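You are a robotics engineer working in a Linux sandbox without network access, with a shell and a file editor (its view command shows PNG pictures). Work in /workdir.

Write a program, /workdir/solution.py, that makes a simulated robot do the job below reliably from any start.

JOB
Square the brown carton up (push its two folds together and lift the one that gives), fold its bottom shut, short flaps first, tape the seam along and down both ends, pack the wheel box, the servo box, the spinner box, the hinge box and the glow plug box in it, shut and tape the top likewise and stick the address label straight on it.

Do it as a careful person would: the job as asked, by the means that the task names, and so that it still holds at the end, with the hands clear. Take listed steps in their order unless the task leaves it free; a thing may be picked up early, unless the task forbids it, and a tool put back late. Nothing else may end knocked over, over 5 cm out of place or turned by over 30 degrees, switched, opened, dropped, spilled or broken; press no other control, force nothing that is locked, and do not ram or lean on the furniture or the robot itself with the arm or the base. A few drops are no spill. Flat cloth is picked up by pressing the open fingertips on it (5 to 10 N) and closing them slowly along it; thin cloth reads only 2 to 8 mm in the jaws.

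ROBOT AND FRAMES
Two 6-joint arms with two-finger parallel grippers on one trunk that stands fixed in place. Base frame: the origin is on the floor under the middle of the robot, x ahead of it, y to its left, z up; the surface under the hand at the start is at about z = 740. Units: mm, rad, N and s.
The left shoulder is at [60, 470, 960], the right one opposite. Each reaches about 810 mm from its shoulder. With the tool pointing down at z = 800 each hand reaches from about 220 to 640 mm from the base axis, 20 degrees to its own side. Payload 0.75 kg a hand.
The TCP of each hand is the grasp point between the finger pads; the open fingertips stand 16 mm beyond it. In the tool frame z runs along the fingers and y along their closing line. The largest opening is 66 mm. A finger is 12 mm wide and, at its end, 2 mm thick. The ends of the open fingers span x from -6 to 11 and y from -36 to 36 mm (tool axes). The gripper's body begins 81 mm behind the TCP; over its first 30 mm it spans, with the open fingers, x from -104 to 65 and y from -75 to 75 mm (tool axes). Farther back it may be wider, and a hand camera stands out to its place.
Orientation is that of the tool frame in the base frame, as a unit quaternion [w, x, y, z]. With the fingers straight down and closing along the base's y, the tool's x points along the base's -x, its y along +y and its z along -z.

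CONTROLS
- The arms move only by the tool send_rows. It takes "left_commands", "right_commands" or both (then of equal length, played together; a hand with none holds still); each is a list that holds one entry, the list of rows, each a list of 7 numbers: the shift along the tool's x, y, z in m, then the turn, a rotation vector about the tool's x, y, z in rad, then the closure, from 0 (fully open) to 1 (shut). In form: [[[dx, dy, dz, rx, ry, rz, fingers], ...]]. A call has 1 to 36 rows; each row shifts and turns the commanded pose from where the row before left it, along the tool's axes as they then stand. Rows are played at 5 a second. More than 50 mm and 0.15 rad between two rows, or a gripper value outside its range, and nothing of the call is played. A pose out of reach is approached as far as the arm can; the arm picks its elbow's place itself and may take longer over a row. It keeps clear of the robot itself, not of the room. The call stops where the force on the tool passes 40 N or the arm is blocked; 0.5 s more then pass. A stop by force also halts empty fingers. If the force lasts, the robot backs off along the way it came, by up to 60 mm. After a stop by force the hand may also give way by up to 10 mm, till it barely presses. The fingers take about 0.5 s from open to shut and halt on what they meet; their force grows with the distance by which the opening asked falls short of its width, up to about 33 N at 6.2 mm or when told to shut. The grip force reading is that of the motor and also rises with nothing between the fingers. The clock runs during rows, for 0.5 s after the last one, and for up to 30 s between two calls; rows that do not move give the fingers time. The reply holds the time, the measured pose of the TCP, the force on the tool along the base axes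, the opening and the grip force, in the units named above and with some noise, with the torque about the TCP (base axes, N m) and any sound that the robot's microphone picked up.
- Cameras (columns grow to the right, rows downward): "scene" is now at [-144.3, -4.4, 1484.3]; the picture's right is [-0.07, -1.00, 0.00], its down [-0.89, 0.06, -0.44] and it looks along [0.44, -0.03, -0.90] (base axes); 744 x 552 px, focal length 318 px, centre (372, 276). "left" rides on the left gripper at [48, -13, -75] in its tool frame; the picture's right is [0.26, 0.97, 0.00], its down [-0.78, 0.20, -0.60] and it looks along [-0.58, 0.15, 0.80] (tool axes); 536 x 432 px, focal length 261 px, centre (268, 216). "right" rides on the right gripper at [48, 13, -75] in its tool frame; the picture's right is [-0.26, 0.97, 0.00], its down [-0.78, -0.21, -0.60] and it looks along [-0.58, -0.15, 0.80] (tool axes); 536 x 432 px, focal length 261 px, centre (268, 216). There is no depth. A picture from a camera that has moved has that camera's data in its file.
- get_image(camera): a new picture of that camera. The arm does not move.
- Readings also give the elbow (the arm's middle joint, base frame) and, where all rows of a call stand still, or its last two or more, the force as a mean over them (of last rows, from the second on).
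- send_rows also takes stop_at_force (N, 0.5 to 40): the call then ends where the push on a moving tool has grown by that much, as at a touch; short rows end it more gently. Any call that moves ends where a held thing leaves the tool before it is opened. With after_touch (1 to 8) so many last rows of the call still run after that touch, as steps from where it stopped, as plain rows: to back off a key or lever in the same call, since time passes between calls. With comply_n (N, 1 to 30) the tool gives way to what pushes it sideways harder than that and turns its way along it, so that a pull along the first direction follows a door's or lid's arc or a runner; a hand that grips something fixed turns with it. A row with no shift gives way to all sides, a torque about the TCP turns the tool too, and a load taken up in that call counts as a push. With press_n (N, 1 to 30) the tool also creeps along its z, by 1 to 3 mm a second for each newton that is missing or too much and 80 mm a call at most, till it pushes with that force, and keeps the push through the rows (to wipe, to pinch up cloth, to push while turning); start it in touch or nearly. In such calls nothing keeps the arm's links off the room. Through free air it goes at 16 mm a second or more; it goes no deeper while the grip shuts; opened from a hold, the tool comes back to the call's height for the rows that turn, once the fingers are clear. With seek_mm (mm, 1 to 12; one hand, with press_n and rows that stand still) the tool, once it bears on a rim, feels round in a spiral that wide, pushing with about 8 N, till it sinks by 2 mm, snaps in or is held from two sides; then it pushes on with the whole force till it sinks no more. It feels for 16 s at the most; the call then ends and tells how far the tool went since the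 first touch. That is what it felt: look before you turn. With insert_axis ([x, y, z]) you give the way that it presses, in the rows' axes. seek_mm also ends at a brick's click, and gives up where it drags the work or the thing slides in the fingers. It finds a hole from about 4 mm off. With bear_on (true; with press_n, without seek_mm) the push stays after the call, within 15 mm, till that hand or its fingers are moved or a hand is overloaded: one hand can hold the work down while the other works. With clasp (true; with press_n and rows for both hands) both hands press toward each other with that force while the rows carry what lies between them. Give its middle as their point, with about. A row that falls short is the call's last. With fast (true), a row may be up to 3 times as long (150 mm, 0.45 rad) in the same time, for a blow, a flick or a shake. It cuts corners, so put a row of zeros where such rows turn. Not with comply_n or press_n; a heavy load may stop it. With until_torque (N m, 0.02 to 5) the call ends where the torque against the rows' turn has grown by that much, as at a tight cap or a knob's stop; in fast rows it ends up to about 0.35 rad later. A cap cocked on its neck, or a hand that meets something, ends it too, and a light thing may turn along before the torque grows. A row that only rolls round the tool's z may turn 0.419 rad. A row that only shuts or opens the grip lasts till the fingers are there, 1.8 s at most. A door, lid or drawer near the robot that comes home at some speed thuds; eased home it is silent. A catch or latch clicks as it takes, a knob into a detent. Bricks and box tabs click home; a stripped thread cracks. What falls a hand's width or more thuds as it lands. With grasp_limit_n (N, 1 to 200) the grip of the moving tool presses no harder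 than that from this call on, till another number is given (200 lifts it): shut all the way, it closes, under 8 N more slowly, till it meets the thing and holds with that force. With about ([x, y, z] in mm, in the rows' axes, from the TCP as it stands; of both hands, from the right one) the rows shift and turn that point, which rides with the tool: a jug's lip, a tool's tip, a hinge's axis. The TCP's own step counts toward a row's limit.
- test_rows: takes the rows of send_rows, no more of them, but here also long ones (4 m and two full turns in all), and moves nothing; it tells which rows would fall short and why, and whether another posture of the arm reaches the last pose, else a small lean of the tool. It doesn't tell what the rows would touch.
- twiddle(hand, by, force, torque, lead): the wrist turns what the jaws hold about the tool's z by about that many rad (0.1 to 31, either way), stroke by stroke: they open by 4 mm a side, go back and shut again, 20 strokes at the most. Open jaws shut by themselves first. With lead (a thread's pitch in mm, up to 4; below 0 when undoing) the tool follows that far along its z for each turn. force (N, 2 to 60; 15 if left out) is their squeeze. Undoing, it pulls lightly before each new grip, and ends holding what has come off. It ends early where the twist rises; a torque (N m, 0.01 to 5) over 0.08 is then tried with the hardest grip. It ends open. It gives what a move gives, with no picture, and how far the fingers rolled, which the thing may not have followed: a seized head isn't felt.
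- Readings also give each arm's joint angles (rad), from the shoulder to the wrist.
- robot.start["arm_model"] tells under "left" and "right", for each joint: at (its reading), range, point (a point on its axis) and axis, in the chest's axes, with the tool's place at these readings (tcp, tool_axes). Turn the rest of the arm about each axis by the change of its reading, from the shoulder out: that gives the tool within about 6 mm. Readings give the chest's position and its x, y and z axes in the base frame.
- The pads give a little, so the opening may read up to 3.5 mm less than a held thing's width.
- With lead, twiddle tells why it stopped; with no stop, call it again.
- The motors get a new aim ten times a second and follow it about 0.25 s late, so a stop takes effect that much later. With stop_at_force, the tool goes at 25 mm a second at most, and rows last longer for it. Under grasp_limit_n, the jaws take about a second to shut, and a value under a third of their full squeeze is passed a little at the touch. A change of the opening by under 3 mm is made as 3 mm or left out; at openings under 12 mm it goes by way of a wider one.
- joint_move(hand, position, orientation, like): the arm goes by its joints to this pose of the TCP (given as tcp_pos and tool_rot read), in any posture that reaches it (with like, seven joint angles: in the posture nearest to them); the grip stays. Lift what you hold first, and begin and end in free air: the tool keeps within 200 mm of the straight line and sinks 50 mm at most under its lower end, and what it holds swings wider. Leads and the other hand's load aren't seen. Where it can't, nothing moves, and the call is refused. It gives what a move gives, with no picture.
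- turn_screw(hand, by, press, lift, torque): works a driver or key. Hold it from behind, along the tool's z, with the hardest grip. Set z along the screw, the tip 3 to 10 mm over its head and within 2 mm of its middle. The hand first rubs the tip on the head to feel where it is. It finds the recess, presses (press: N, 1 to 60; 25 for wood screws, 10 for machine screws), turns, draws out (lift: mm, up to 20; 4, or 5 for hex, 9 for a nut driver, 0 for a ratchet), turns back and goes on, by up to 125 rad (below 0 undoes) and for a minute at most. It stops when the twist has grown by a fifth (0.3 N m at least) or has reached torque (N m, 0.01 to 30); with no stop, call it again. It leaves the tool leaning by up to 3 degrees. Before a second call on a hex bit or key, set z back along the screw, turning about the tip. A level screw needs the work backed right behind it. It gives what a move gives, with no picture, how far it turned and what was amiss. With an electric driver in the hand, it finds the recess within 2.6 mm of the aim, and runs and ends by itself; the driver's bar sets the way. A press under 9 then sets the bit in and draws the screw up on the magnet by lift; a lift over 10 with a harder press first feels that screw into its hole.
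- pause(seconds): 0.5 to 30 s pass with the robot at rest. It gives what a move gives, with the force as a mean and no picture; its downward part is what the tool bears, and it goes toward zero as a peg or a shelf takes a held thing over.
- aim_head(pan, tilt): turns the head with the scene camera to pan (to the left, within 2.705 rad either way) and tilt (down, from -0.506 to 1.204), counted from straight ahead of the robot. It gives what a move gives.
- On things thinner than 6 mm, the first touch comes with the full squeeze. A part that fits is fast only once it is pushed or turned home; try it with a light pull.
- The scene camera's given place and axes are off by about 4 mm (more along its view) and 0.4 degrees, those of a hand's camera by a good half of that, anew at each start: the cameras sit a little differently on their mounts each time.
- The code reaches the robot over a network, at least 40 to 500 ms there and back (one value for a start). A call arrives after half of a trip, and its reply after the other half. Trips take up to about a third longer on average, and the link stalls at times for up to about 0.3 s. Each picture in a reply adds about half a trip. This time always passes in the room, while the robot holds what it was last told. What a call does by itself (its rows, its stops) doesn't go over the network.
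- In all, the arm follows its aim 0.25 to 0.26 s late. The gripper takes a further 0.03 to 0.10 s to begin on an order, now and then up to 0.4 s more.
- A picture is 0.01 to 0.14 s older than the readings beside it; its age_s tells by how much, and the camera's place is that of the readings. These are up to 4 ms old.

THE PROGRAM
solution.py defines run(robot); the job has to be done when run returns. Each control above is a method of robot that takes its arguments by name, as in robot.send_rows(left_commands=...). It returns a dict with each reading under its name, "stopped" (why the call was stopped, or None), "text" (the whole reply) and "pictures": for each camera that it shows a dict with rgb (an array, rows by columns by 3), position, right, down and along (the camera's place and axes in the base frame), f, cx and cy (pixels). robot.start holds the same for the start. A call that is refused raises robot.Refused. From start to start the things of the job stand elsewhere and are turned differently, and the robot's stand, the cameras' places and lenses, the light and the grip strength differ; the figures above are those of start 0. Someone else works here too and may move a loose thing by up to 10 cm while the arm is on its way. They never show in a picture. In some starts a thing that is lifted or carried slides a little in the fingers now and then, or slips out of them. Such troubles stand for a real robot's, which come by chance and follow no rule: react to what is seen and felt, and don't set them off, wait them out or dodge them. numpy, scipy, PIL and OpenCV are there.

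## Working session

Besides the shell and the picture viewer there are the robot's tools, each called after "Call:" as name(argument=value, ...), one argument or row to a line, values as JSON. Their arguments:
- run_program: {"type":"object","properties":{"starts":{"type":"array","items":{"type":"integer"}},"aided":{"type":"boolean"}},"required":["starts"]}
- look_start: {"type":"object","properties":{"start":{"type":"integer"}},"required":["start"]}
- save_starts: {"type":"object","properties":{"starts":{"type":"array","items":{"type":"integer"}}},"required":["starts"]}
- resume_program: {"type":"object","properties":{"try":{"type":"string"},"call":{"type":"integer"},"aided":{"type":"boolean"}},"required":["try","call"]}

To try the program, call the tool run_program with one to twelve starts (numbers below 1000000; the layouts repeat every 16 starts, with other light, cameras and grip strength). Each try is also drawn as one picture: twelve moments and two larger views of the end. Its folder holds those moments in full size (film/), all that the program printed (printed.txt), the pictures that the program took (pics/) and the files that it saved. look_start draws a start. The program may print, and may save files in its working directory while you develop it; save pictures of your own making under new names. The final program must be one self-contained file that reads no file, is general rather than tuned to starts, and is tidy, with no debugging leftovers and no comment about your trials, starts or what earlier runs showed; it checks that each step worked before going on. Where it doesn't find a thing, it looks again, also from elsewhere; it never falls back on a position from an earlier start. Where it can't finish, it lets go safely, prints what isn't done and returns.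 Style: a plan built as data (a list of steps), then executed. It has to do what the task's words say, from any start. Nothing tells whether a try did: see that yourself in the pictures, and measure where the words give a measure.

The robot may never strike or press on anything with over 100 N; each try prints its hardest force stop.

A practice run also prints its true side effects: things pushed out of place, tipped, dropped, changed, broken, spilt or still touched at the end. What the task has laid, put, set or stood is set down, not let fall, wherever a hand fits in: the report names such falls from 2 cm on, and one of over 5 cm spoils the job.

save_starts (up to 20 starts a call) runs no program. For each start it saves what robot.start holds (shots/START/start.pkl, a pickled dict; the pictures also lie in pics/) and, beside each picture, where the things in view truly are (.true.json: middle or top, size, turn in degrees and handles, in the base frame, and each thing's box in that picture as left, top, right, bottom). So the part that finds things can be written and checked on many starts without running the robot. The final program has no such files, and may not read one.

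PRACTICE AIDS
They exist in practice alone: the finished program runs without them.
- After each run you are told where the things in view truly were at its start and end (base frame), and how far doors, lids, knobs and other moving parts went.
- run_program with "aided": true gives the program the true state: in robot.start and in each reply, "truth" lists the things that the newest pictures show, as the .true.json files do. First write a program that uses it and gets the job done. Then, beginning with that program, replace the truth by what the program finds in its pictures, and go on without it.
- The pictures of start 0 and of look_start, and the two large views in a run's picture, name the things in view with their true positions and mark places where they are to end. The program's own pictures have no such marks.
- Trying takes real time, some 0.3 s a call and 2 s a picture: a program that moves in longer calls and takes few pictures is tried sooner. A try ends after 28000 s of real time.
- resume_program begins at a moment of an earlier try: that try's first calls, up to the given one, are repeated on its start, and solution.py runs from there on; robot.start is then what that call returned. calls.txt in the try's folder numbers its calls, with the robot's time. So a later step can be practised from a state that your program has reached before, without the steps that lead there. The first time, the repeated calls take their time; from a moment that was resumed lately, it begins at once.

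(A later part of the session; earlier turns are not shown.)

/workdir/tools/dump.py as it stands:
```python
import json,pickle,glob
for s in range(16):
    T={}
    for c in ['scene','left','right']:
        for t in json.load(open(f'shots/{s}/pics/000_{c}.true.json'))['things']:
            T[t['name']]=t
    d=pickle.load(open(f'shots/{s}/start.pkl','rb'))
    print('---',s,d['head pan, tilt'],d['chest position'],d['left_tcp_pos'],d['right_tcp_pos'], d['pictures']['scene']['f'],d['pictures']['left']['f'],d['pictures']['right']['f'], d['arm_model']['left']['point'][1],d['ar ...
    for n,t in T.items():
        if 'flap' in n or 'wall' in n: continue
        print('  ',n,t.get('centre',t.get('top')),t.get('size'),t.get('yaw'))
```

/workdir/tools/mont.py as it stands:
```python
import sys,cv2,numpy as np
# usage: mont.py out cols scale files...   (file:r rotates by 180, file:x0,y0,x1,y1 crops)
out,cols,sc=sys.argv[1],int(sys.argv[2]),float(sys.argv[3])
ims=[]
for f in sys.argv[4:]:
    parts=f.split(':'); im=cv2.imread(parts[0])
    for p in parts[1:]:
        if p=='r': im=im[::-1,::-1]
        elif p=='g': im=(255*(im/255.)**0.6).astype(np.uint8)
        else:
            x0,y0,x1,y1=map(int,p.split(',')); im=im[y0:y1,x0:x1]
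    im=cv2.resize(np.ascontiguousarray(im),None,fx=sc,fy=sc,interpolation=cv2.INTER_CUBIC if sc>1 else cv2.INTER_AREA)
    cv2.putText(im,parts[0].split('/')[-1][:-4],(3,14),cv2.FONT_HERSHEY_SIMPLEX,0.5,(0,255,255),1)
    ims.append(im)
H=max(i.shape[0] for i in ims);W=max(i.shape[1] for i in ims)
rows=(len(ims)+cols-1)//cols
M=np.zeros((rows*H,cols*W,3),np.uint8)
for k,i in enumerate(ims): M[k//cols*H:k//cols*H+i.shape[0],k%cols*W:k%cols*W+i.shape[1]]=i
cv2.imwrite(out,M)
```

```bash
cd /workdir; cat > dev/core.py <<'E'
import numpy as np, time, json, pickle, cv2
from scipy.spatial.transform import Rotation as Rot
np.set_printoptions(precision=2, suppress=True, linewidth=200)
PI=np.pi
def A(*a): return np.array(a,float)
X,Y,Z=np.eye(3)
def unit(v): v=np.asarray(v,float); return v/np.linalg.norm(v)
def q2R(q): return Rot.from_quat([q[1],q[2],q[3],q[0]]).as_matrix()
def R2q(R): x,y,z,w=Rot.from_matrix(R).as_quat(); return [float(w),float(x),float(y),float(z)]
def rv(v): return cv2.Rodrigues(np.asarray(v,float))[0]
def logR(R): return Rot.from_matrix(R).as_rotvec()
def Rx(a): c,s=np.cos(a),np.sin(a); return np.array([[1,0,0],[0,c,-s],[0,s,c]])
def Ry(a): c,s=np.cos(a),np.sin(a); return np.array([[c,0,s],[0,1,0],[-s,0,c]])
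def Rz(a): c,s=np.cos(a),np.sin(a); return np.array([[c,-s,0],[s,c,0],[0,0,1]])
rad=np.radians; deg=np.degrees
def wrap(a): return (a+PI)%(2*PI)-PI
def frame(z,y):
    z=unit(z); y=np.asarray(y,float); y=unit(y-z*(y@z)); return np.column_stack([np.cross(y,z),y,z])
def framex(z,x):
    z=unit(z); x=np.asarray(x,float); x=unit(x-z*(x@z)); return np.column_stack([x,np.cross(z,x),z])
SG={'left':-1,'right':1}
SH={'left':A(60,470,960),'right':A(60,-470,960)}
LO=A(-3.054,-1.815,0.035,-3.054,-1.832,-3.054); HI=A(3.054,1.2217,3.106,3.054,2.199,3.054)
UP=A(59.55,0,300); L1=np.linalg.norm(UP); A0=np.arctan2(59.55,300); L2=300.; L3=199.75
def fk(h,q,full=False):
    s=SG[h]; R1=Rz(s*q[0])@Ry(q[1]); E=SH[h]+R1@UP; R2=R1@Ry(q[2]); W=E+R2[:,2]*L2
    R4=R2@Rz(s*q[3]); R=R4@Ry(q[4])@Rz(s*q[5]); p=W+R[:,2]*L3
    if full: return p,R,[SH[h],SH[h],E,W,W,W],[s*Z,R1[:,1],R1[:,1],s*R2[:,2],R4[:,1],s*R[:,2]]
    return p,R
def jac(h,q):
    p,R,P,Ax=fk(h,q,True)
    return np.array([[*np.cross(a,p-c),*a] for c,a in zip(P,Ax)]).T
def ik_all(h,p,R):
    s=SG[h]; w=p-R[:,2]*L3-SH[h]; r=np.hypot(w[0],w[1]); d=np.hypot(r,w[2])
    if d>L1+L2-0.5: return []
    q0=s*np.arctan2(w[1],w[0]); g=np.arccos(np.clip((d*d-L1*L1-L2*L2)/(2*L1*L2),-1,1))
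    q1=np.arctan2(r,w[2])-np.arctan2(L2*np.sin(g),L1+L2*np.cos(g))-A0; q2=g+A0
    M=(Rz(s*q0)@Ry(q1+q2)).T@R; out=[]
    for k in (1,-1):
        q4=k*np.arccos(np.clip(M[2,2],-1,1))
        out.append(A(q0,q1,q2,s*np.arctan2(k*M[1,2],k*M[0,2]),q4,s*np.arctan2(k*M[2,1],-k*M[2,0])))
    return out
def margin(q): return min((q-LO).min(),(HI-q).min())
def ik(h,p,R,near):
    c=ik_all(h,p,R)
    if not c: return None
    c=[near+wrap(q-near) for q in c]
    return min(c,key=lambda q:np.abs(q-near).sum())
CAM={'left':(A(47.5,-12.7,-75.5),np.array([[0.256,0.967,0],[-0.776,0.205,-0.597],[-0.577,0.153,0.802]]).T),
     'right':(A(48,12.7,-74.8),np.array([[-0.256,0.967,0],[-0.776,-0.205,-0.597],[-0.577,-0.153,0.802]]).T)}
def aimcam(h,eye,target,down):
    al=unit(target-eye); dn=unit(down-al*(al@down)); C=np.column_stack([np.cross(dn,al),dn,al])
    R=Rot.from_matrix(C@CAM[h][1].T).as_matrix(); return eye-R@CAM[h][0],R
class B:
    def __init__(s,robot,state=None):
        s.r=robot; s.last=robot.start; s.cmd={}; s.g={}; s.q={}; s.v=1
        for h in SG:
            s.cmd[h]=s.pose(h); s.g[h]=float(np.clip(1-s.last[h+'_width']/66,0,1)); s.q[h]=s.joints(h)
    def pose(s,h): return A(*s.last[h+'_tcp_pos']),q2R(s.last[h+'_tool_rot'])
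    def joints(s,h): return np.delete(s.last[h+'_joint angles'],2)
    def force(s,h): return A(*s.last[h+'_ft_force'])
    def line(s,a,b,n):
        w=logR(a[1].T@b[1]); return [(a[0]+(b[0]-a[0])*i/n,a[1]@rv(w*i/n)) for i in range(1,n+1)]
    def play(s,paths,grips=None,**kw):
        rows={}; grips=grips or {}
        for h,P in paths.items():
            q=s.q[h]; p0,R0=s.cmd[h]; rows[h]=[]
            for i,(p,R) in enumerate(P):
                q1=ik(h,p,R,q)
                if q1 is None or margin(q1)<0: raise RuntimeError(f'unreachable {h} {i}/{len(P)} {p} {q1} from {q}')
                q=q1; g=grips.get(h,s.g[h]); g=g[i] if np.ndim(g) else g
                rows[h].append([float(x) for x in (*(R0.T@(p-p0)/1000),*logR(R0.T@R),np.clip(g,0,1))]); p0,R0=p,R
            s.q[h]=q; s.g[h]=g
        n=max(len(r) for r in rows.values())
        for h in rows: rows[h]+=[[0.]*6+[rows[h][-1][6]]]*(n-len(rows[h]))
        for i in range(0,n,36):
            s.last=s.r.send_rows(**{h+'_commands':[rows[h][i:i+36]] for h in rows},**kw)
            if s.last['stopped']: break
        for h,P in paths.items():
            s.cmd[h]=P[-1]
            if s.last['stopped']: s.cmd[h]=s.pose(h); s.q[h]=s.joints(h)
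            p,R=s.pose(h)
            if s.v: print(h[0],'t',s.last['t'],'cmd',P[-1][0].round(),'err',(p-P[-1][0]).round(1),'rot',deg(logR(R@P[-1][1].T)).round(1),'F',s.last[h+'_ft_force'],'w',s.last[h+'_width'],s.last['stopped'] or '',s.last.get('sound',''))
        return s.last
    def go(s,step=30,rstep=0.12,n=1,**kw):
        tg={h:kw.pop(h) for h in SG if h in kw}
        for h,t in tg.items():
            p0,R0=s.cmd[h]; n=max(n,int(np.ceil(np.linalg.norm(t[0]-p0)/step)),int(np.ceil(np.linalg.norm(logR(R0.T@t[1]))/rstep)))
        return s.play({h:s.line(s.cmd[h],t,n) for h,t in tg.items()},{h:t[2] for h,t in tg.items() if len(t)>2},**kw)
    def jgo(s,branch=0,**tg):
        paths={}; n=1; Q={}
        for h,t in tg.items():
            c=ik_all(h,t[0],t[1]); assert c and margin(c[branch])>0,(h,t[0],c); Q[h]=c[branch]
            d=np.abs(Q[h]-s.q[h]); n=max(n,int(np.ceil(d.sum()/0.14)),int(np.ceil(d[:3].sum()*750/45)))
        for h in tg: paths[h]=[fk(h,s.q[h]+(Q[h]-s.q[h])*i/n) for i in range(1,n+1)]
        return s.play(paths,{h:t[2] for h,t in tg.items() if len(t)>2})
    def grip(s,h,g,n=4,**kw): return s.play({h:[s.cmd[h]]*n},{h:g},**kw)
    def pic(s,cam):
        r=s.r.get_image(camera=cam); s.truth={t['name']:t for t in r.get('truth',[])}; return r['pictures'][cam]
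    def show(s,*keys):
        for n,t in s.truth.items():
            if any(k in n for k in keys): print('    ',n,*[f'{k}={v}' for k,v in t.items() if k in('centre','top','yaw','tilt','now','handles','foot_top_z')])
E
cat > dev/e2.py <<'E'
def run(robot):
    b=B(robot)
    b.go(left=(A(330,380,1050),frame((0,0,-1),(0,1,0))))
    views=[(A(420,-520,1010),A(470,-520,769),X),(A(540,-520,930),A(560,-520,769),X),(A(330,-530,950),A(380,-540,769),X),
           (A(520,-400,900),A(560,-510,769),-Y),(A(560,-620,890),A(560,-510,769),Y),(A(420,-420,890),A(430,-520,769),-Y),(A(430,-640,890),A(430,-530,769),Y)]
    for eye,tg,dn in views:
        p,R=aimcam('right',eye,tg+0*X,dn)
        c=ik_all('right',p,R); print(p,c)
        try:
            b.jgo(right=(p,R)); b.pic('right')
        except Exception as e: print(e)
    b.show('gun')
E
cat dev/core.py dev/e2.py > solution.py; python3 -c "
exec(open('dev/core.py').read())
views=[(A(420,-520,1010),A(470,-520,769),X),(A(540,-520,930),A(560,-520,769),X),(A(330,-530,950),A(380,-540,769),X),
           (A(520,-400,900),A(560,-510,769),-Y),(A(560,-620,890),A(560,-510,769),Y),(A(420,-420,890),A(430,-520,769),-Y),(A(430,-640,890),A(430,-530,769),Y)]
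for eye,tg,dn in views:
    p,R=aimcam('right',eye,tg,dn);print(p,R[:,2],ik_all('right',p,R)[0]); q=ik_all('right',p,R)[0];print(fk('right',q)[0])
"
```

```text
[ 433.5  -519.98  921.24] [-0.42  0.   -0.91] [-0.11  0.43  1.5  -0.05  1.65 -0.36]
[ 433.5  -519.98  921.24]
[ 546.27 -519.98  840.44] [-0.49  0.   -0.87] [-0.09  1.05  0.66 -0.04  1.94 -0.35]
[ 546.27 -519.98  840.44]
[ 349.19 -534.82  862.43] [-0.36 -0.05 -0.93] [-0.15  0.25  2.   -0.11  1.26 -0.34]
[ 349.19 -534.82  862.43]
[ 541.31 -452.38  830.27] [ 0.29 -0.04 -0.96] [ 0.06  0.46  1.77 -0.09  0.63  1.44]
[ 541.31 -452.38  830.27]
[ 559.98 -563.26  820.42] [-0.   0.1 -1. ] [-0.22  0.71  1.3   0.1   1.15 -2.1 ]
[ 559.98 -563.26  820.42]
[ 425.97 -473.28  817.98] [ 0.08 -0.05 -1.  ] [ 0.02  0.28  2.09 -0.08  0.69  1.39]
[ 425.97 -473.28  817.98]
[ 429.98 -583.26  820.42] [-0.   0.1 -1. ] [-0.34  0.38  1.91  0.12  0.89 -2.25]
[ 429.98 -583.26  820.42]
```

```bash
cd /workdir; sed -i 's/p,R=aimcam(.right.,eye,tg+0\*X,dn)/p,R=aimcam("right",eye+25*Z,tg,dn)/' dev/e2.py; cat dev/core.py dev/e2.py > solution.py
```

```text
(no output)
```

Call:
run_program(
  starts=[2],
  aided=true,
)

```text
start 2: the program ran to its end; ended at 55 s after 17 calls; force stops 0; side effects: none; picture: runs/004_start2/film.png
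truly, at the start (base frame, mm): brown carton middle [420.0, -10.0, 742.0], turned -90.0 degrees; wheel box middle [407.0, 209.0, 753.0], turned 68.0 degrees; brown carton inside top [375.0, -10.0, 818.0], turned -90.0 degrees; servo box middle [318.0, 365.0, 755.0], turned -176.0 degrees; spinner box middle [278.0, 212.0, 760.0], turned 89.0 degrees; hinge box middle [498.0, 342.0, 750.0], turned -34.0 degrees; glow plug box middle [283.0, 283.0, 751.0], turned 179.0 degrees; address label middle [555.0, -375.0, 815.0], turned -90.0 degrees; brown carton front bottom flap middle [331.0, -10.0, 742.0], turned to 0.0 degrees (shut 90.0, open 0.0); brown carton left bottom flap middle [335.0, 25.0, 748.0], turned to 0.0 degrees (shut 90.0, open 0.0); brown carton back bottom flap middle [331.0, -160.0, 751.0], turned to 0.0 degrees (shut 90.0, open 0.0); brown carton left wall middle [420.0, 25.0, 748.0], turned to 2.0 degrees (shut 90.0, open 0.0); brown carton back wall middle [420.0, -160.0, 751.0], turned to 178.0 degrees (shut 90.0, open 0.0); brown carton left top flap middle [505.0, 25.0, 748.0], turned to 0.0 degrees (shut 90.0, open 0.0); brown carton front top flap middle [509.0, -10.0, 742.0], turned to 0.0 degrees (shut 90.0, open 0.0); brown carton back top flap middle [509.0, -160.0, 751.0], turned to 0.0 degrees (shut 90.0, open 0.0)
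truly, at the end (base frame, mm): brown carton middle [420.0, -10.0, 742.0], turned -90.0 degrees; wheel box middle [407.0, 209.0, 753.0], turned 68.0 degrees; brown carton inside top [375.0, -10.0, 818.0], turned -90.0 degrees; servo box middle [318.0, 365.0, 755.0], turned -176.0 degrees; spinner box middle [278.0, 212.0, 760.0], turned 89.0 degrees; hinge box middle [498.0, 342.0, 750.0], turned -34.0 degrees; glow plug box middle [283.0, 283.0, 751.0], turned 179.0 degrees; address label middle [555.0, -375.0, 815.0], turned -90.0 degrees; blue tape gun middle [454.0, -518.0, 769.0], turned 5.0 degrees; label feeder middle [581.0, -375.0, 777.0], turned -90.0 degrees; round cowl middle [400.0, -850.0, 784.0], turned -90.0 degrees; brown carton right wall middle [420.0, -195.0, 744.0], turned to 2.0 degrees (shut 90.0, open 0.0); brown carton right top flap middle [505.0, -195.0, 744.0], turned to -0.0 degrees (shut 90.0, open 0.0); brown carton right bottom flap middle [335.0, -195.0, 744.0], turned to -0.0 degrees (shut 90.0, open 0.0); standoff middle [249.0, -954.0, 760.0], turned -90.0 degrees; brown carton back wall middle [420.0, -160.0, 751.0], turned to 178.0 degrees (shut 90.0, open 0.0)
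truly, parts that move: brown carton front bottom flap turns from 90 (shut) to 0 (open) degrees: 0 at the start, 0 to 0 on the way, 0 at the end; brown carton left bottom flap turns from 90 (shut) to 0 (open) degrees: 0 at the start, 0 to 0 on the way, 0 at the end; brown carton back bottom flap turns from 90 (shut) to 0 (open) degrees: 0 at the start, 0 to 0 on the way, 0 at the end; brown carton left wall turns from 90 (shut) to 0 (open) degrees: 2 at the start, 2 to 2 on the way, 2 at the end; brown carton back wall turns from 90 (shut) to 0 (open) degrees: 178 at the start, 178 to 178 on the way, 178 at the end; brown carton left top flap turns from 90 (shut) to 0 (open) degrees: 0 at the start, 0 to 0 on the way, 0 at the end; brown carton front top flap turns from 90 (shut) to 0 (open) degrees: 0 at the start, 0 to 0 on the way, 0 at the end; brown carton back top flap turns from 90 (shut) to 0 (open) degrees: 0 at the start, 0 to 0 on the way, 0 at the end
l t 1.8 cmd [ 330.  380. 1050.] err [ 4.9 -2.3 -4.1] rot [0.  0.1 0.2] F [5.9, -2.6, 1.2] w 66.1  
[ 431.83 -519.98  946.  ] [array([-0.11,  0.41,  1.45, -0.05,  1.73, -0.36]), array([-0.11,  0.41,  1.45,  3.09, -1.73,  2.78])]
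r t 8.0 cmd [ 432. -520.  946.] err [3.9 4.3 2. ] rot [ 0.9 -0.7  0. ] F [0.6, 0.3, 2.2] w 66.1  
[ 544.8  -519.98  865.35] [array([-0.09,  1.04,  0.6 , -0.05,  2.03, -0.35]), array([-0.09,  1.04,  0.6 ,  3.09, -2.03,  2.79])]
r t 14.5 cmd [ 545. -520.  865.] err [-0.3  1.6 -3. ] rot [ 1.2  0.2 -0. ] F [-15.0, 0.8, -0.9] w 66.1  
[ 346.44 -534.26  886.84] [array([-0.15,  0.21,  1.96, -0.11,  1.36, -0.36]), array([-0.15,  0.21,  1.96,  3.04, -1.36,  2.78])]
r t 24.0 cmd [ 346. -534.  887.] err [-0.4  3.7 -8.6] rot [1.4 1.6 0.1] F [7.3, 0.2, -1.8] w 66.1  
[ 539.08 -446.59  850.66] [array([0.04, 0.43, 1.72, 0.05, 0.74, 1.31]), array([ 0.04,  0.43,  1.72, -3.09, -0.74, -1.83])]
r t 29.7 cmd [ 539. -447.  851.] err [-5.8  1.  -1.8] rot [0.8 0.6 0.6] F [-6.4, -0.2, 1.9] w 66.1  
[ 559.98 -569.9   840.5 ] [array([-0.2 ,  0.67,  1.3 ,  0.01,  1.17, -2.03]), array([-0.2 ,  0.67,  1.3 , -3.14, -1.17,  1.11])]
r t 37.6 cmd [ 560. -570.  840.] err [-2.1  5.5 -3.2] rot [ 1.3  0.2 -0.3] F [-8.9, 2.4, -0.5] w 66.1  
[ 425.26 -466.6   838.44] [array([-0.01,  0.24,  2.06,  0.06,  0.77,  1.26]), array([-0.01,  0.24,  2.06, -3.08, -0.77, -1.88])]
r t 47.0 cmd [ 425. -467.  838.] err [-0.7  0.9 -8.9] rot [1.  1.7 0.7] F [6.0, -1.3, -3.1] w 66.1  
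[ 429.98 -589.9   840.5 ] [array([-0.32,  0.33,  1.91,  0.01,  0.91, -2.15]), array([-0.32,  0.33,  1.91, -3.13, -0.91,  0.99])]
r t 54.2 cmd [ 430. -590.  840.] err [-2.3  6.9 -2.9] rot [ 1.3  0.2 -0. ] F [-6.4, 2.0, 1.0] w 66.1  
     blue tape gun centre=[454.0, -518.0, 769.0] yaw=5.0 tilt=0 foot_top_z=[740.0, 798.0] handles=[[362.0, -543.0, 769.0]]
```

```bash
cd /workdir; P=runs/004_start2/pics; ls $P | grep right.png; python3 tools/mont.py v/a.png 3 1.2 $(ls $P/*_right.png | tail -n +2 | sed 's/$/:r:g/')
```

```text
000_right.png
004_right.png
007_right.png
011_right.png
014_right.png
017_right.png
021_right.png
024_right.png
```

View /workdir/v/a.png

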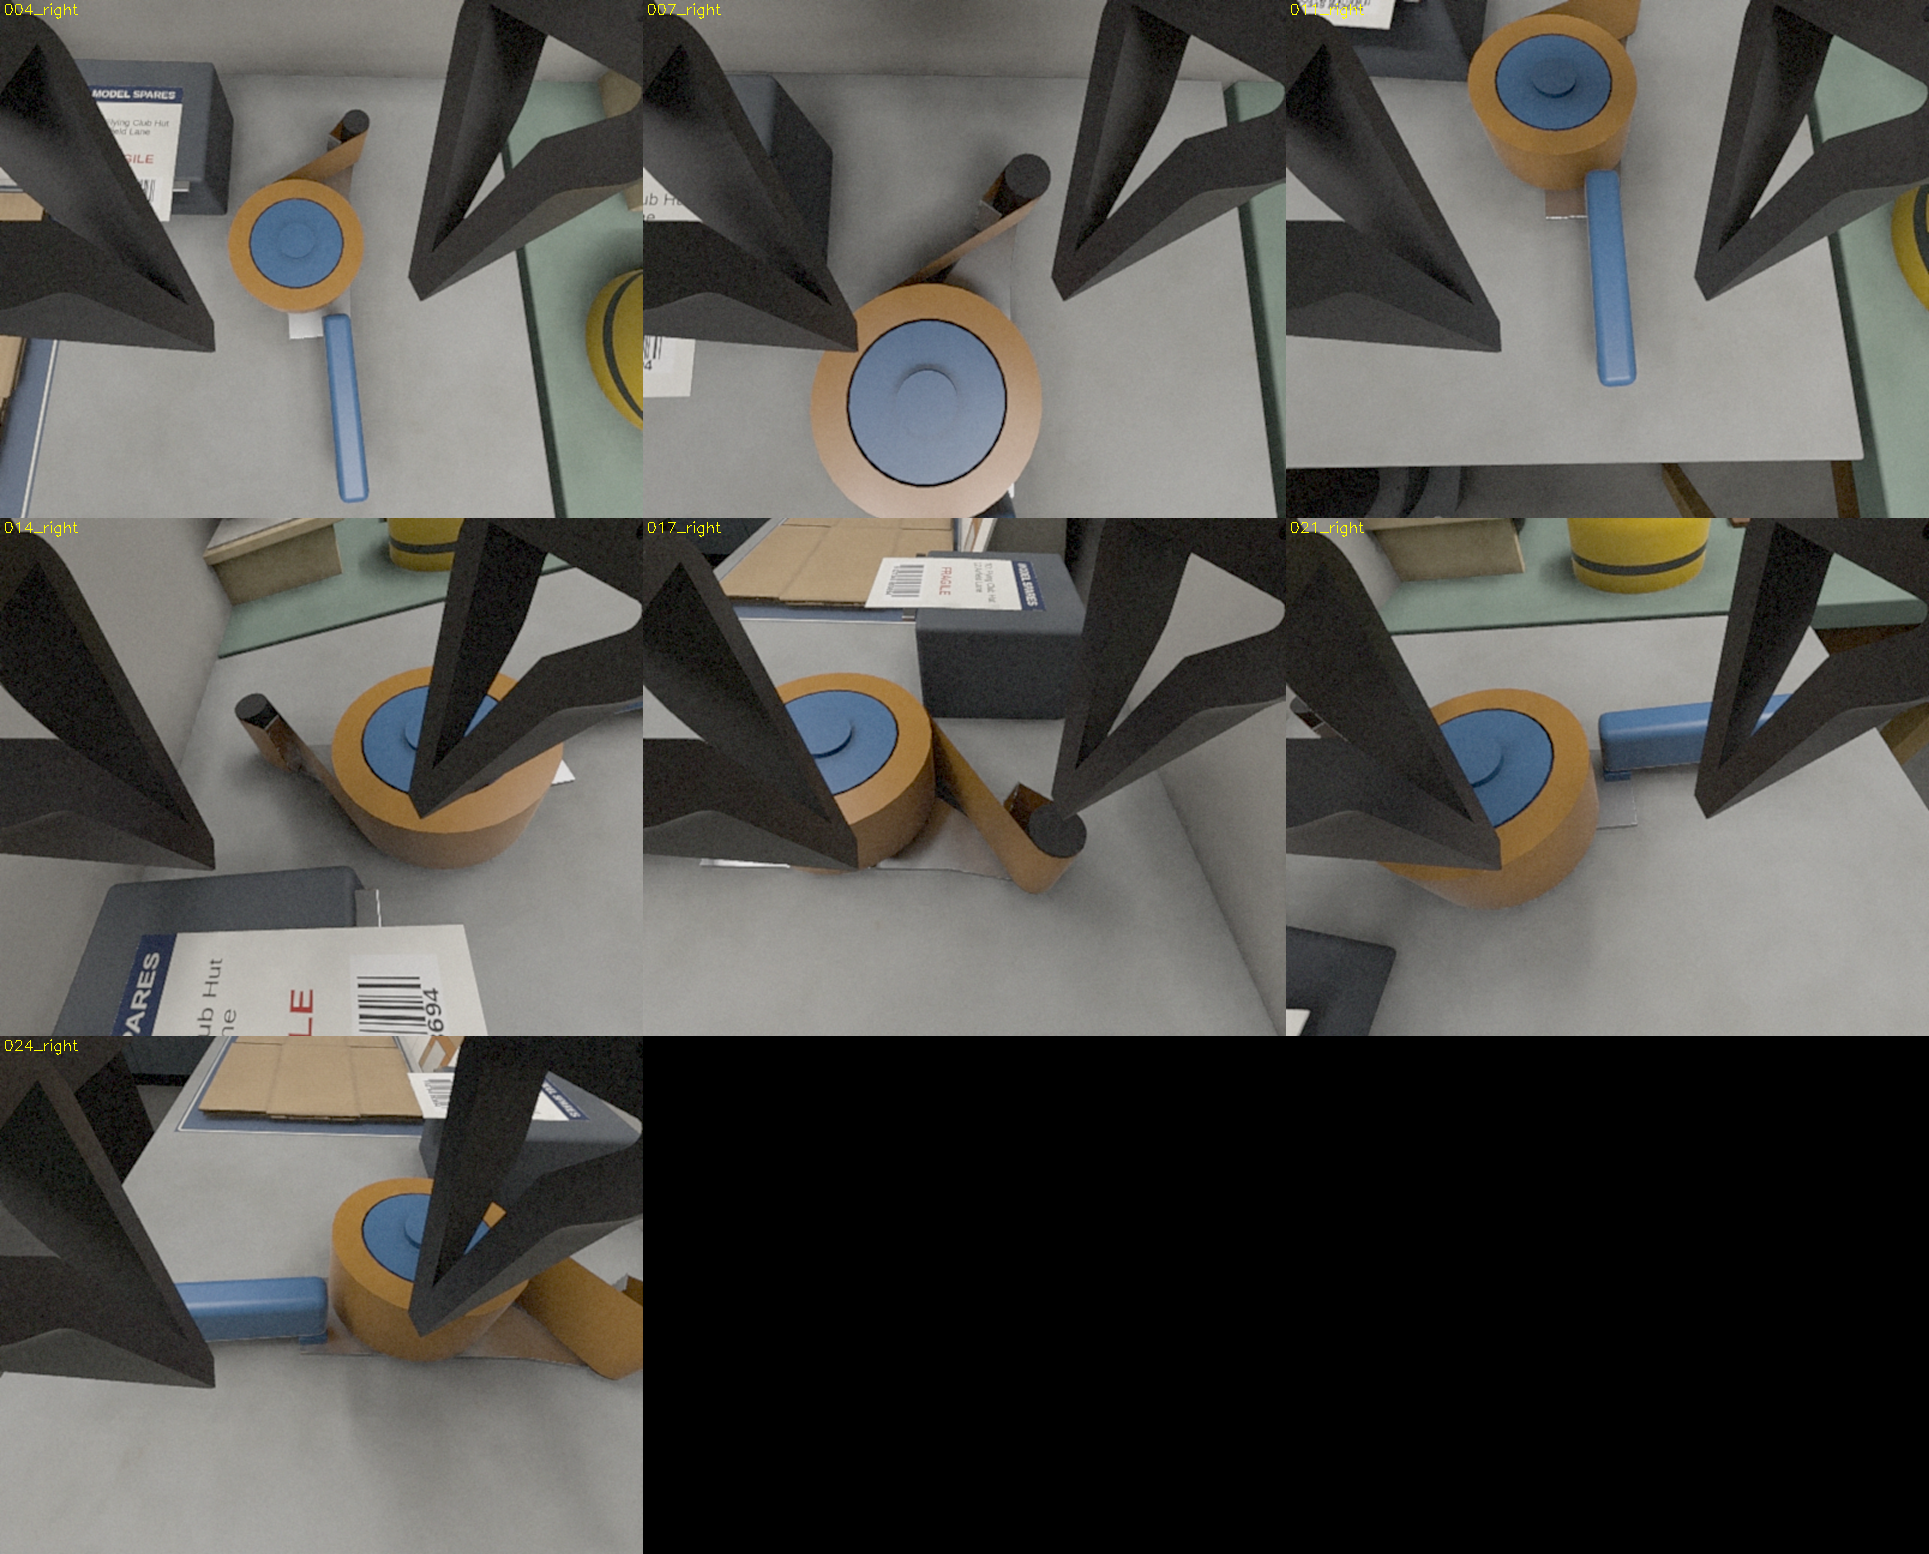

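```bash
cd /workdir; cat > tools/rect.py <<'E'
import sys,cv2,json,numpy as np
def load(f):
    d=json.load(open(f[:-4]+'.json')); d['bgr']=cv2.imread(f); return d
def rect(d,z,x0,x1,y0,y1,s,grid=20):
    xs=x1-np.arange(int((x1-x0)*s))/s; ys=y1-np.arange(int((y1-y0)*s))/s
    Xg,Yg=np.meshgrid(xs,ys,indexing='ij'); P=np.stack([Xg,Yg,np.full_like(Xg,z)],-1)-d['position']
    w=P@d['along']; u=P@d['right']/w*d['f']+d['cx']-.5; v=P@d['down']/w*d['f']+d['cy']-.5
    im=cv2.remap(d['bgr'],u.astype('f4'),v.astype('f4'),cv2.INTER_CUBIC); im=(255*(im/255.)**0.65).astype('u1')
    for x in range(int(np.ceil(x0/grid))*grid,int(x1),grid):
        r=int((x1-x)*s); cv2.putText(im,str(x),(0,r),0,0.4,(0,255,255)); im[min(r,len(im)-1),::4]=(0,255,255)
    for y in range(int(np.ceil(y0/grid))*grid,int(y1),grid):
        c=int((y1-y)*s); cv2.putText(im,str(y),(c,10),0,0.4,(0,255,255)); im[::4,min(c,im.shape[1]-1)]=(0,255,255)
    return im
if __name__=='__main__':
    z,x0,x1,y0,y1,s=map(float,sys.argv[2:8])
    cv2.imwrite(sys.argv[1],np.hstack([rect(load(f),z,x0,x1,y0,y1,s) for f in sys.argv[8:]]))
E
P=runs/004_start2/pics; python3 tools/rect.py v/a.png 795 280 630 -600 -440 3 $P/004_right.png $P/007_right.png $P/011_right.png;  python3 tools/mont.py v/b.png 3 5 $P/007_right.png:r:g:240,110,360,240 $P/014_right.png:r:g:180,130,300,260 $P/017_right.png:r:g:270,200,390,330
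```

```text
(no output)
```

View /workdir/v/a.png

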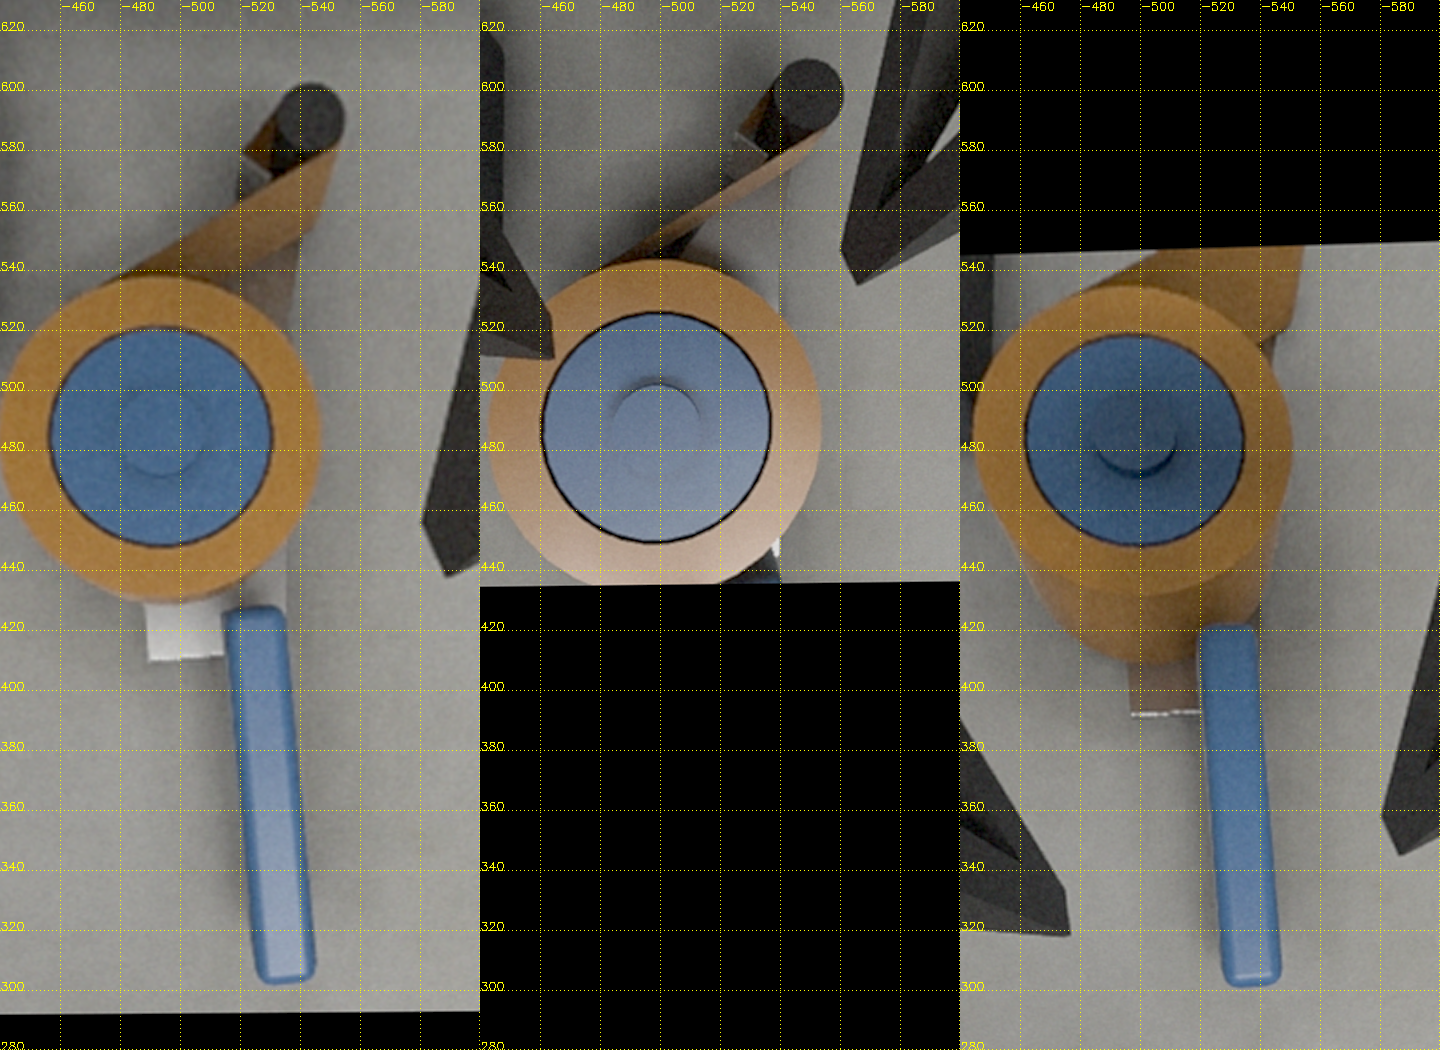

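View /workdir/v/b.png

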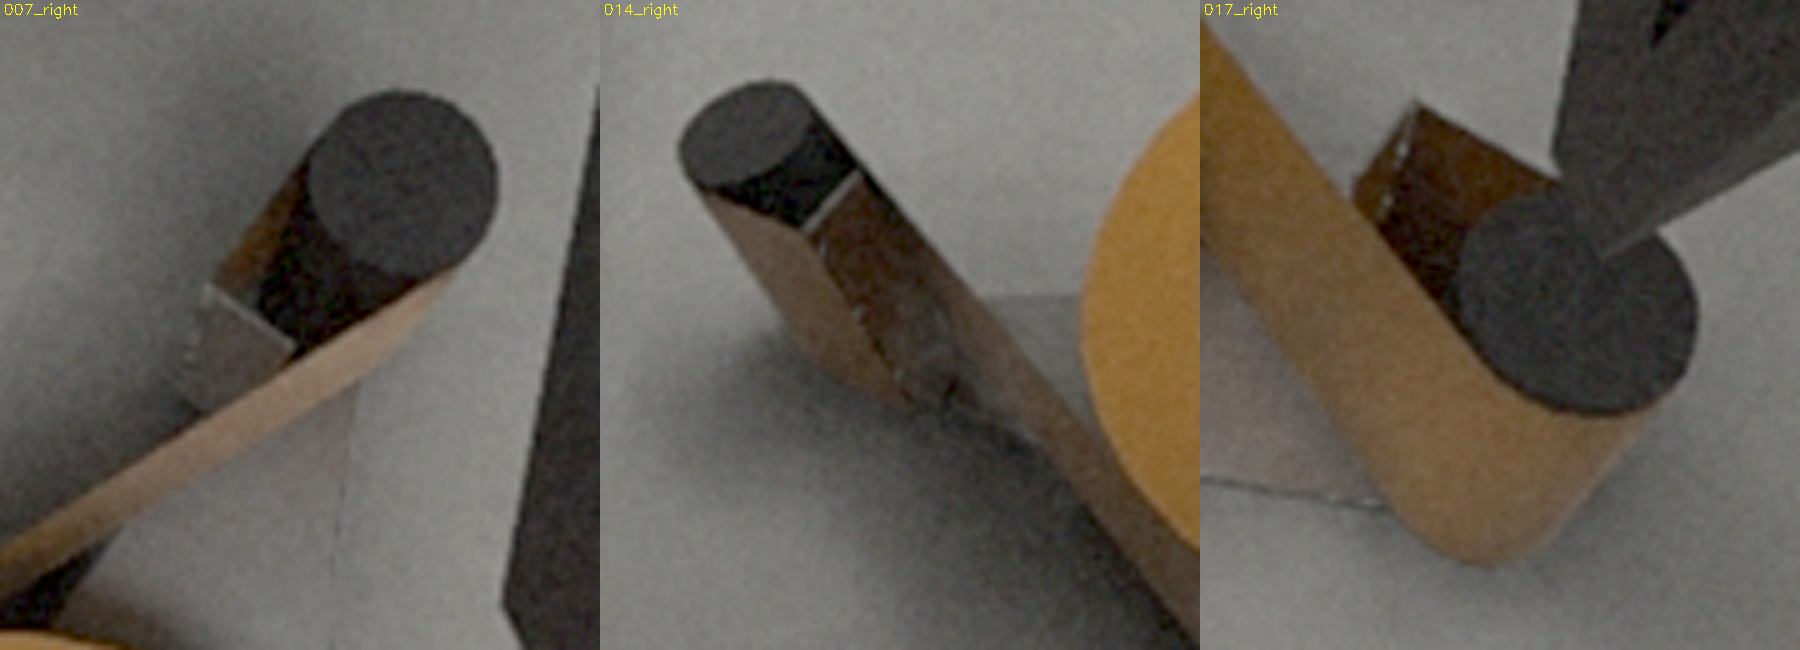

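```bash
cd /workdir
python3 - <<'E'
import re
s=open('/workdir/dev/core.py').read()
s=s.replace("        for h,P in paths.items():\n            s.cmd[h]=P[-1]\n","        LOG.append(({h:s.q[h].copy() for h in SG},{k:v for k,v in s.last.items() if k not in('pictures','truth')})); pickle.dump(LOG,open('log.pkl','wb'))\n        extra=[l for l in s.last['text'].split('\\n') if not l.startswith(('t:','left','right','chest','head'))]\n        if extra: print('   TEXT',extra)\n        for h,P in paths.items():\n            s.cmd[h]=P[-1]\n")
s=s.replace("class B:","LOG=[]\nclass B:")
s=s.replace("    def show(s,*keys):","""    def ang(s):
        print('    ',' '.join(''.join(w[0] for w in n.split()[2:])+'='+str(int(t['now'])) for n,t in sorted(s.truth.items()) if 'now' in t and 'brown' in n),*[(t['centre'],t['yaw'],t['tilt']) for n,t in s.truth.items() if n=='brown carton'])
    def look(s,*cams):
        T={}
        for c in cams or ('scene',): s.pic(c); T.update(s.truth)
        s.truth=T; s.ang()
    def show(s,*keys):""")
open('/workdir/dev/core.py','w').write(s)
E
cat > dev/e3.py <<'E'
def run(robot):
    b=B(robot)
    robot.aim_head(pan=-0.1,tilt=0.9)
    be=rad(35)
    RL=frame((0,-np.sin(be),-np.cos(be)),X); RR=frame((0,np.sin(be),-np.cos(be)),-X)
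    tipL=lambda p:(p-16*RL[:,2],RL); tipR=lambda p:(p-16*RR[:,2],RR)
    b.jgo(left=tipL(A(420,125,860)),right=tipR(A(420,-295,860)))
    b.go(left=tipL(A(420,125,770)),right=tipR(A(420,-295,770)))
    for z in (760,752,745,738): b.go(left=tipL(A(420,125,z)),right=tipR(A(420,-295,z)),step=4)
    b.look('scene','left','right')
    b.go(left=tipL(A(420,103,740)),right=tipR(A(420,-275,742)),step=4); b.look()
    for d in (8,16,24):
        b.go(right=tipR(A(420,-275+d,742)),step=3); b.look()
    for a in (10,20,30,45,60,75,90,100):
        a=rad(a); b.go(right=tipR(A(420,-120-135*np.cos(a),742+135*np.sin(a))),step=6); b.look()
    b.go(right=tipR(A(420,-200,930)),step=10); b.look()
    robot.pause(seconds=5); b.look()
E
cat dev/core.py dev/e3.py > solution.py
```

```text
(no output)
```

Call:
run_program(
  starts=[2],
  aided=true,
)

```text
start 2: the program ran to its end; ended at 57 s after 39 calls; force stops 3, the hardest at 41 N; side effects: none; picture: runs/005_start2/film.png
truly, at the start (base frame, mm): brown carton middle [420.0, -10.0, 742.0], turned -90.0 degrees; wheel box middle [407.0, 209.0, 753.0], turned 68.0 degrees; brown carton inside top [375.0, -10.0, 818.0], turned -90.0 degrees; servo box middle [318.0, 365.0, 755.0], turned -176.0 degrees; spinner box middle [278.0, 212.0, 760.0], turned 89.0 degrees; hinge box middle [498.0, 342.0, 750.0], turned -34.0 degrees; glow plug box middle [283.0, 283.0, 751.0], turned 179.0 degrees; address label middle [555.0, -375.0, 815.0], turned -90.0 degrees; brown carton front bottom flap middle [331.0, -10.0, 742.0], turned to 0.0 degrees (shut 90.0, open 0.0); brown carton left bottom flap middle [335.0, 25.0, 748.0], turned to 0.0 degrees (shut 90.0, open 0.0); brown carton back bottom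 flap middle [331.0, -160.0, 751.0], turned to 0.0 degrees (shut 90.0, open 0.0); brown carton left wall middle [420.0, 25.0, 748.0], turned to 2.0 degrees (shut 90.0, open 0.0); brown carton back wall middle [420.0, -160.0, 751.0], turned to 178.0 degrees (shut 90.0, open 0.0); brown carton left top flap middle [505.0, 25.0, 748.0], turned to 0.0 degrees (shut 90.0, open 0.0); brown carton front top flap middle [509.0, -10.0, 742.0], turned to 0.0 degrees (shut 90.0, open 0.0); brown carton back top flap middle [509.0, -160.0, 751.0], turned to 0.0 degrees (shut 90.0, open 0.0)
truly, at the end (base frame, mm): brown carton middle [421.0, 11.0, 742.0], turned -91.0 degrees; wheel box middle [407.0, 209.0, 753.0], turned 68.0 degrees; brown carton inside top [376.0, 11.0, 818.0], turned -91.0 degrees; servo box middle [318.0, 365.0, 755.0], turned -176.0 degrees; spinner box middle [278.0, 212.0, 760.0], turned 89.0 degrees; hinge box middle [498.0, 342.0, 750.0], turned -34.0 degrees; glow plug box middle [283.0, 283.0, 751.0], turned 179.0 degrees; address label middle [555.0, -375.0, 815.0], turned -90.0 degrees; brown carton left wall middle [421.0, 46.0, 748.0], turned to 2.0 degrees (shut 90.0, open 0.0); brown carton left bottom flap middle [336.0, 47.0, 748.0], turned to 0.0 degrees (shut 90.0, open 0.0); brown carton left top flap middle [506.0, 45.0, 748.0], turned to 0.0 degrees (shut 90.0, open 0.0); brown carton front bottom flap middle [332.0, 11.0, 742.0], turned to 0.0 degrees (shut 90.0, open 0.0); brown carton front top flap middle [510.0, 10.0, 742.0], turned to 0.0 degrees (shut 90.0, open 0.0); brown carton back wall middle [419.0, -139.0, 751.0], turned to 178.0 degrees (shut 90.0, open 0.0); brown carton back bottom flap middle [331.0, -138.0, 751.0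], turned to 0.0 degrees (shut 90.0, open 0.0); brown carton back top flap middle [508.0, -140.0, 751.0], turned to 0.0 degrees (shut 90.0, open 0.0)
truly, parts that move: brown carton front bottom flap turns from 90 (shut) to 0 (open) degrees: 0 at the start, 0 to 0 on the way, 0 at the end; brown carton left bottom flap turns from 90 (shut) to 0 (open) degrees: 0 at the start, 0 to 0 on the way, 0 at the end; brown carton back bottom flap turns from 90 (shut) to 0 (open) degrees: 0 at the start, 0 to 0 on the way, 0 at the end; brown carton left wall turns from 90 (shut) to 0 (open) degrees: 2 at the start, 2 to 2 on the way, 2 at the end; brown carton back wall turns from 90 (shut) to 0 (open) degrees: 178 at the start, 178 to 178 on the way, 178 at the end; brown carton left top flap turns from 90 (shut) to 0 (open) degrees: 0 at the start, 0 to 0 on the way, 0 at the end; brown carton front top flap turns from 90 (shut) to 0 (open) degrees: 0 at the start, 0 to 0 on the way, 0 at the end; brown carton back top flap turns from 90 (shut) to 0 (open) degrees: 0 at the start, 0 to 0 on the way, 0 at the end
-10.0, 742.0], -90.0, 0)
   TEXT ['stops so far: 3, the hardest at 41 N']
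r t 29.7 cmd [ 420. -260.  755.] err [ 2.4 -0.3  9. ] rot [ 0.8 -0.5 -0.7] F [-4.7, -3.3, 11.7] w 66.1  
     bbf=0 btf=0 bw=178 fbf=0 lbf=0 ltf=0 lw=2 rw=2 ([421.0, 11.0, 742.0], -91.0, 0)
   TEXT ['stops so far: 3, the hardest at 41 N']
r t 31.7 cmd [ 420. -262.  779.] err [-2.8 -2.4 -8.7] rot [-0.3  0.5 -0. ] F [5.3, 1.9, -5.5] w 66.1  
     bbf=0 bw=178 fbf=0 ftf=0 lbf=0 ltf=0 lw=2 rw=2 ([421.0, 11.0, 742.0], -91.0, 0)
   TEXT ['stops so far: 3, the hardest at 41 N']
r t 33.6 cmd [ 420. -256.  801.] err [-2.9 -4.4 -9.7] rot [-0.5  0.8 -0.3] F [2.5, 1.3, -4.2] w 66.1  
     bbf=0 bw=178 fbf=0 ftf=0 lbf=0 ltf=0 lw=2 rw=2 ([421.0, 11.0, 742.0], -91.0, 0)
   TEXT ['stops so far: 3, the hardest at 41 N']
r t 35.5 cmd [ 420. -246.  823.] err [ -6.2  -5.1 -11.4] rot [-0.6  1.3 -0.4] F [-0.2, -1.7, -4.3] w 66.1  
     bbf=0 bw=178 fbf=0 ftf=0 lbf=0 ltf=0 lw=2 rw=2 ([421.0, 11.0, 742.0], -91.0, 0)
   TEXT ['stops so far: 3, the hardest at 41 N']
r t 37.8 cmd [ 420. -225.  851.] err [ -4.5  -5.2 -13.3] rot [-0.8  1.6 -0.4] F [-0.2, 0.1, -4.6] w 66.1  
     bbf=0 bw=178 fbf=0 ftf=0 lbf=0 ltf=0 lw=2 rw=2 ([421.0, 11.0, 742.0], -91.0, 0)
   TEXT ['stops so far: 3, the hardest at 41 N']
r t 40.1 cmd [ 420. -197.  872.] err [ -4.7  -5.8 -13.9] rot [-0.9  1.5 -0.4] F [-0.6, -0.3, -4.2] w 66.1  
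     bbf=0 btf=0 bw=178 fbf=0 lbf=0 ltf=0 lw=2 rw=2 ([421.0, 11.0, 742.0], -91.0, 0)
   TEXT ['stops so far: 3, the hardest at 41 N']
r t 42.5 cmd [ 420. -164.  886.] err [-2.5 -4.5 -8.3] rot [-0.8  0.8 -0.3] F [-2.3, -0.5, -3.2] w 66.1  
     bbf=0 bw=178 fbf=0 ftf=0 lbf=0 ltf=0 lw=2 rw=2 ([421.0, 11.0, 742.0], -91.0, 0)
   TEXT ['stops so far: 3, the hardest at 41 N']
r t 44.7 cmd [ 420. -129.  890.] err [-2.7 -4.6  1.6] rot [-0.4  0.1  0. ] F [-5.8, -5.2, 0.7] w 66.1  
     bbf=0 bw=178 fbf=0 ftf=0 lbf=0 ltf=0 lw=2 rw=2 ([421.0, 11.0, 742.0], -91.0, 0)
   TEXT ['stops so far: 3, the hardest at 41 N']
r t 46.7 cmd [ 420. -106.  888.] err [-1.2 -4.8  0.9] rot [-0.5  0.  -0.1] F [-5.6, -4.2, 1.4] w 66.1  
     bbf=0 bw=178 fbf=0 ftf=0 lbf=0 ltf=0 lw=2 rw=2 ([421.0, 11.0, 742.0], -91.0, 0)
   TEXT ['stops so far: 3, the hardest at 41 N']
r t 50.3 cmd [ 420. -209.  943.] err [ 1.2  0.5 -9.2] rot [-0.6  0.9 -0.3] F [6.8, 2.9, -2.5] w 66.1  
     bbf=0 bw=178 fbf=0 ftf=0 lbf=0 ltf=0 lw=2 rw=2 ([421.0, 11.0, 742.0], -91.0, 0)
     bbf=0 bw=178 fbf=0 ftf=0 lbf=0 ltf=0 lw=2 rw=2 ([421.0, 11.0, 742.0], -91.0, 0)
```

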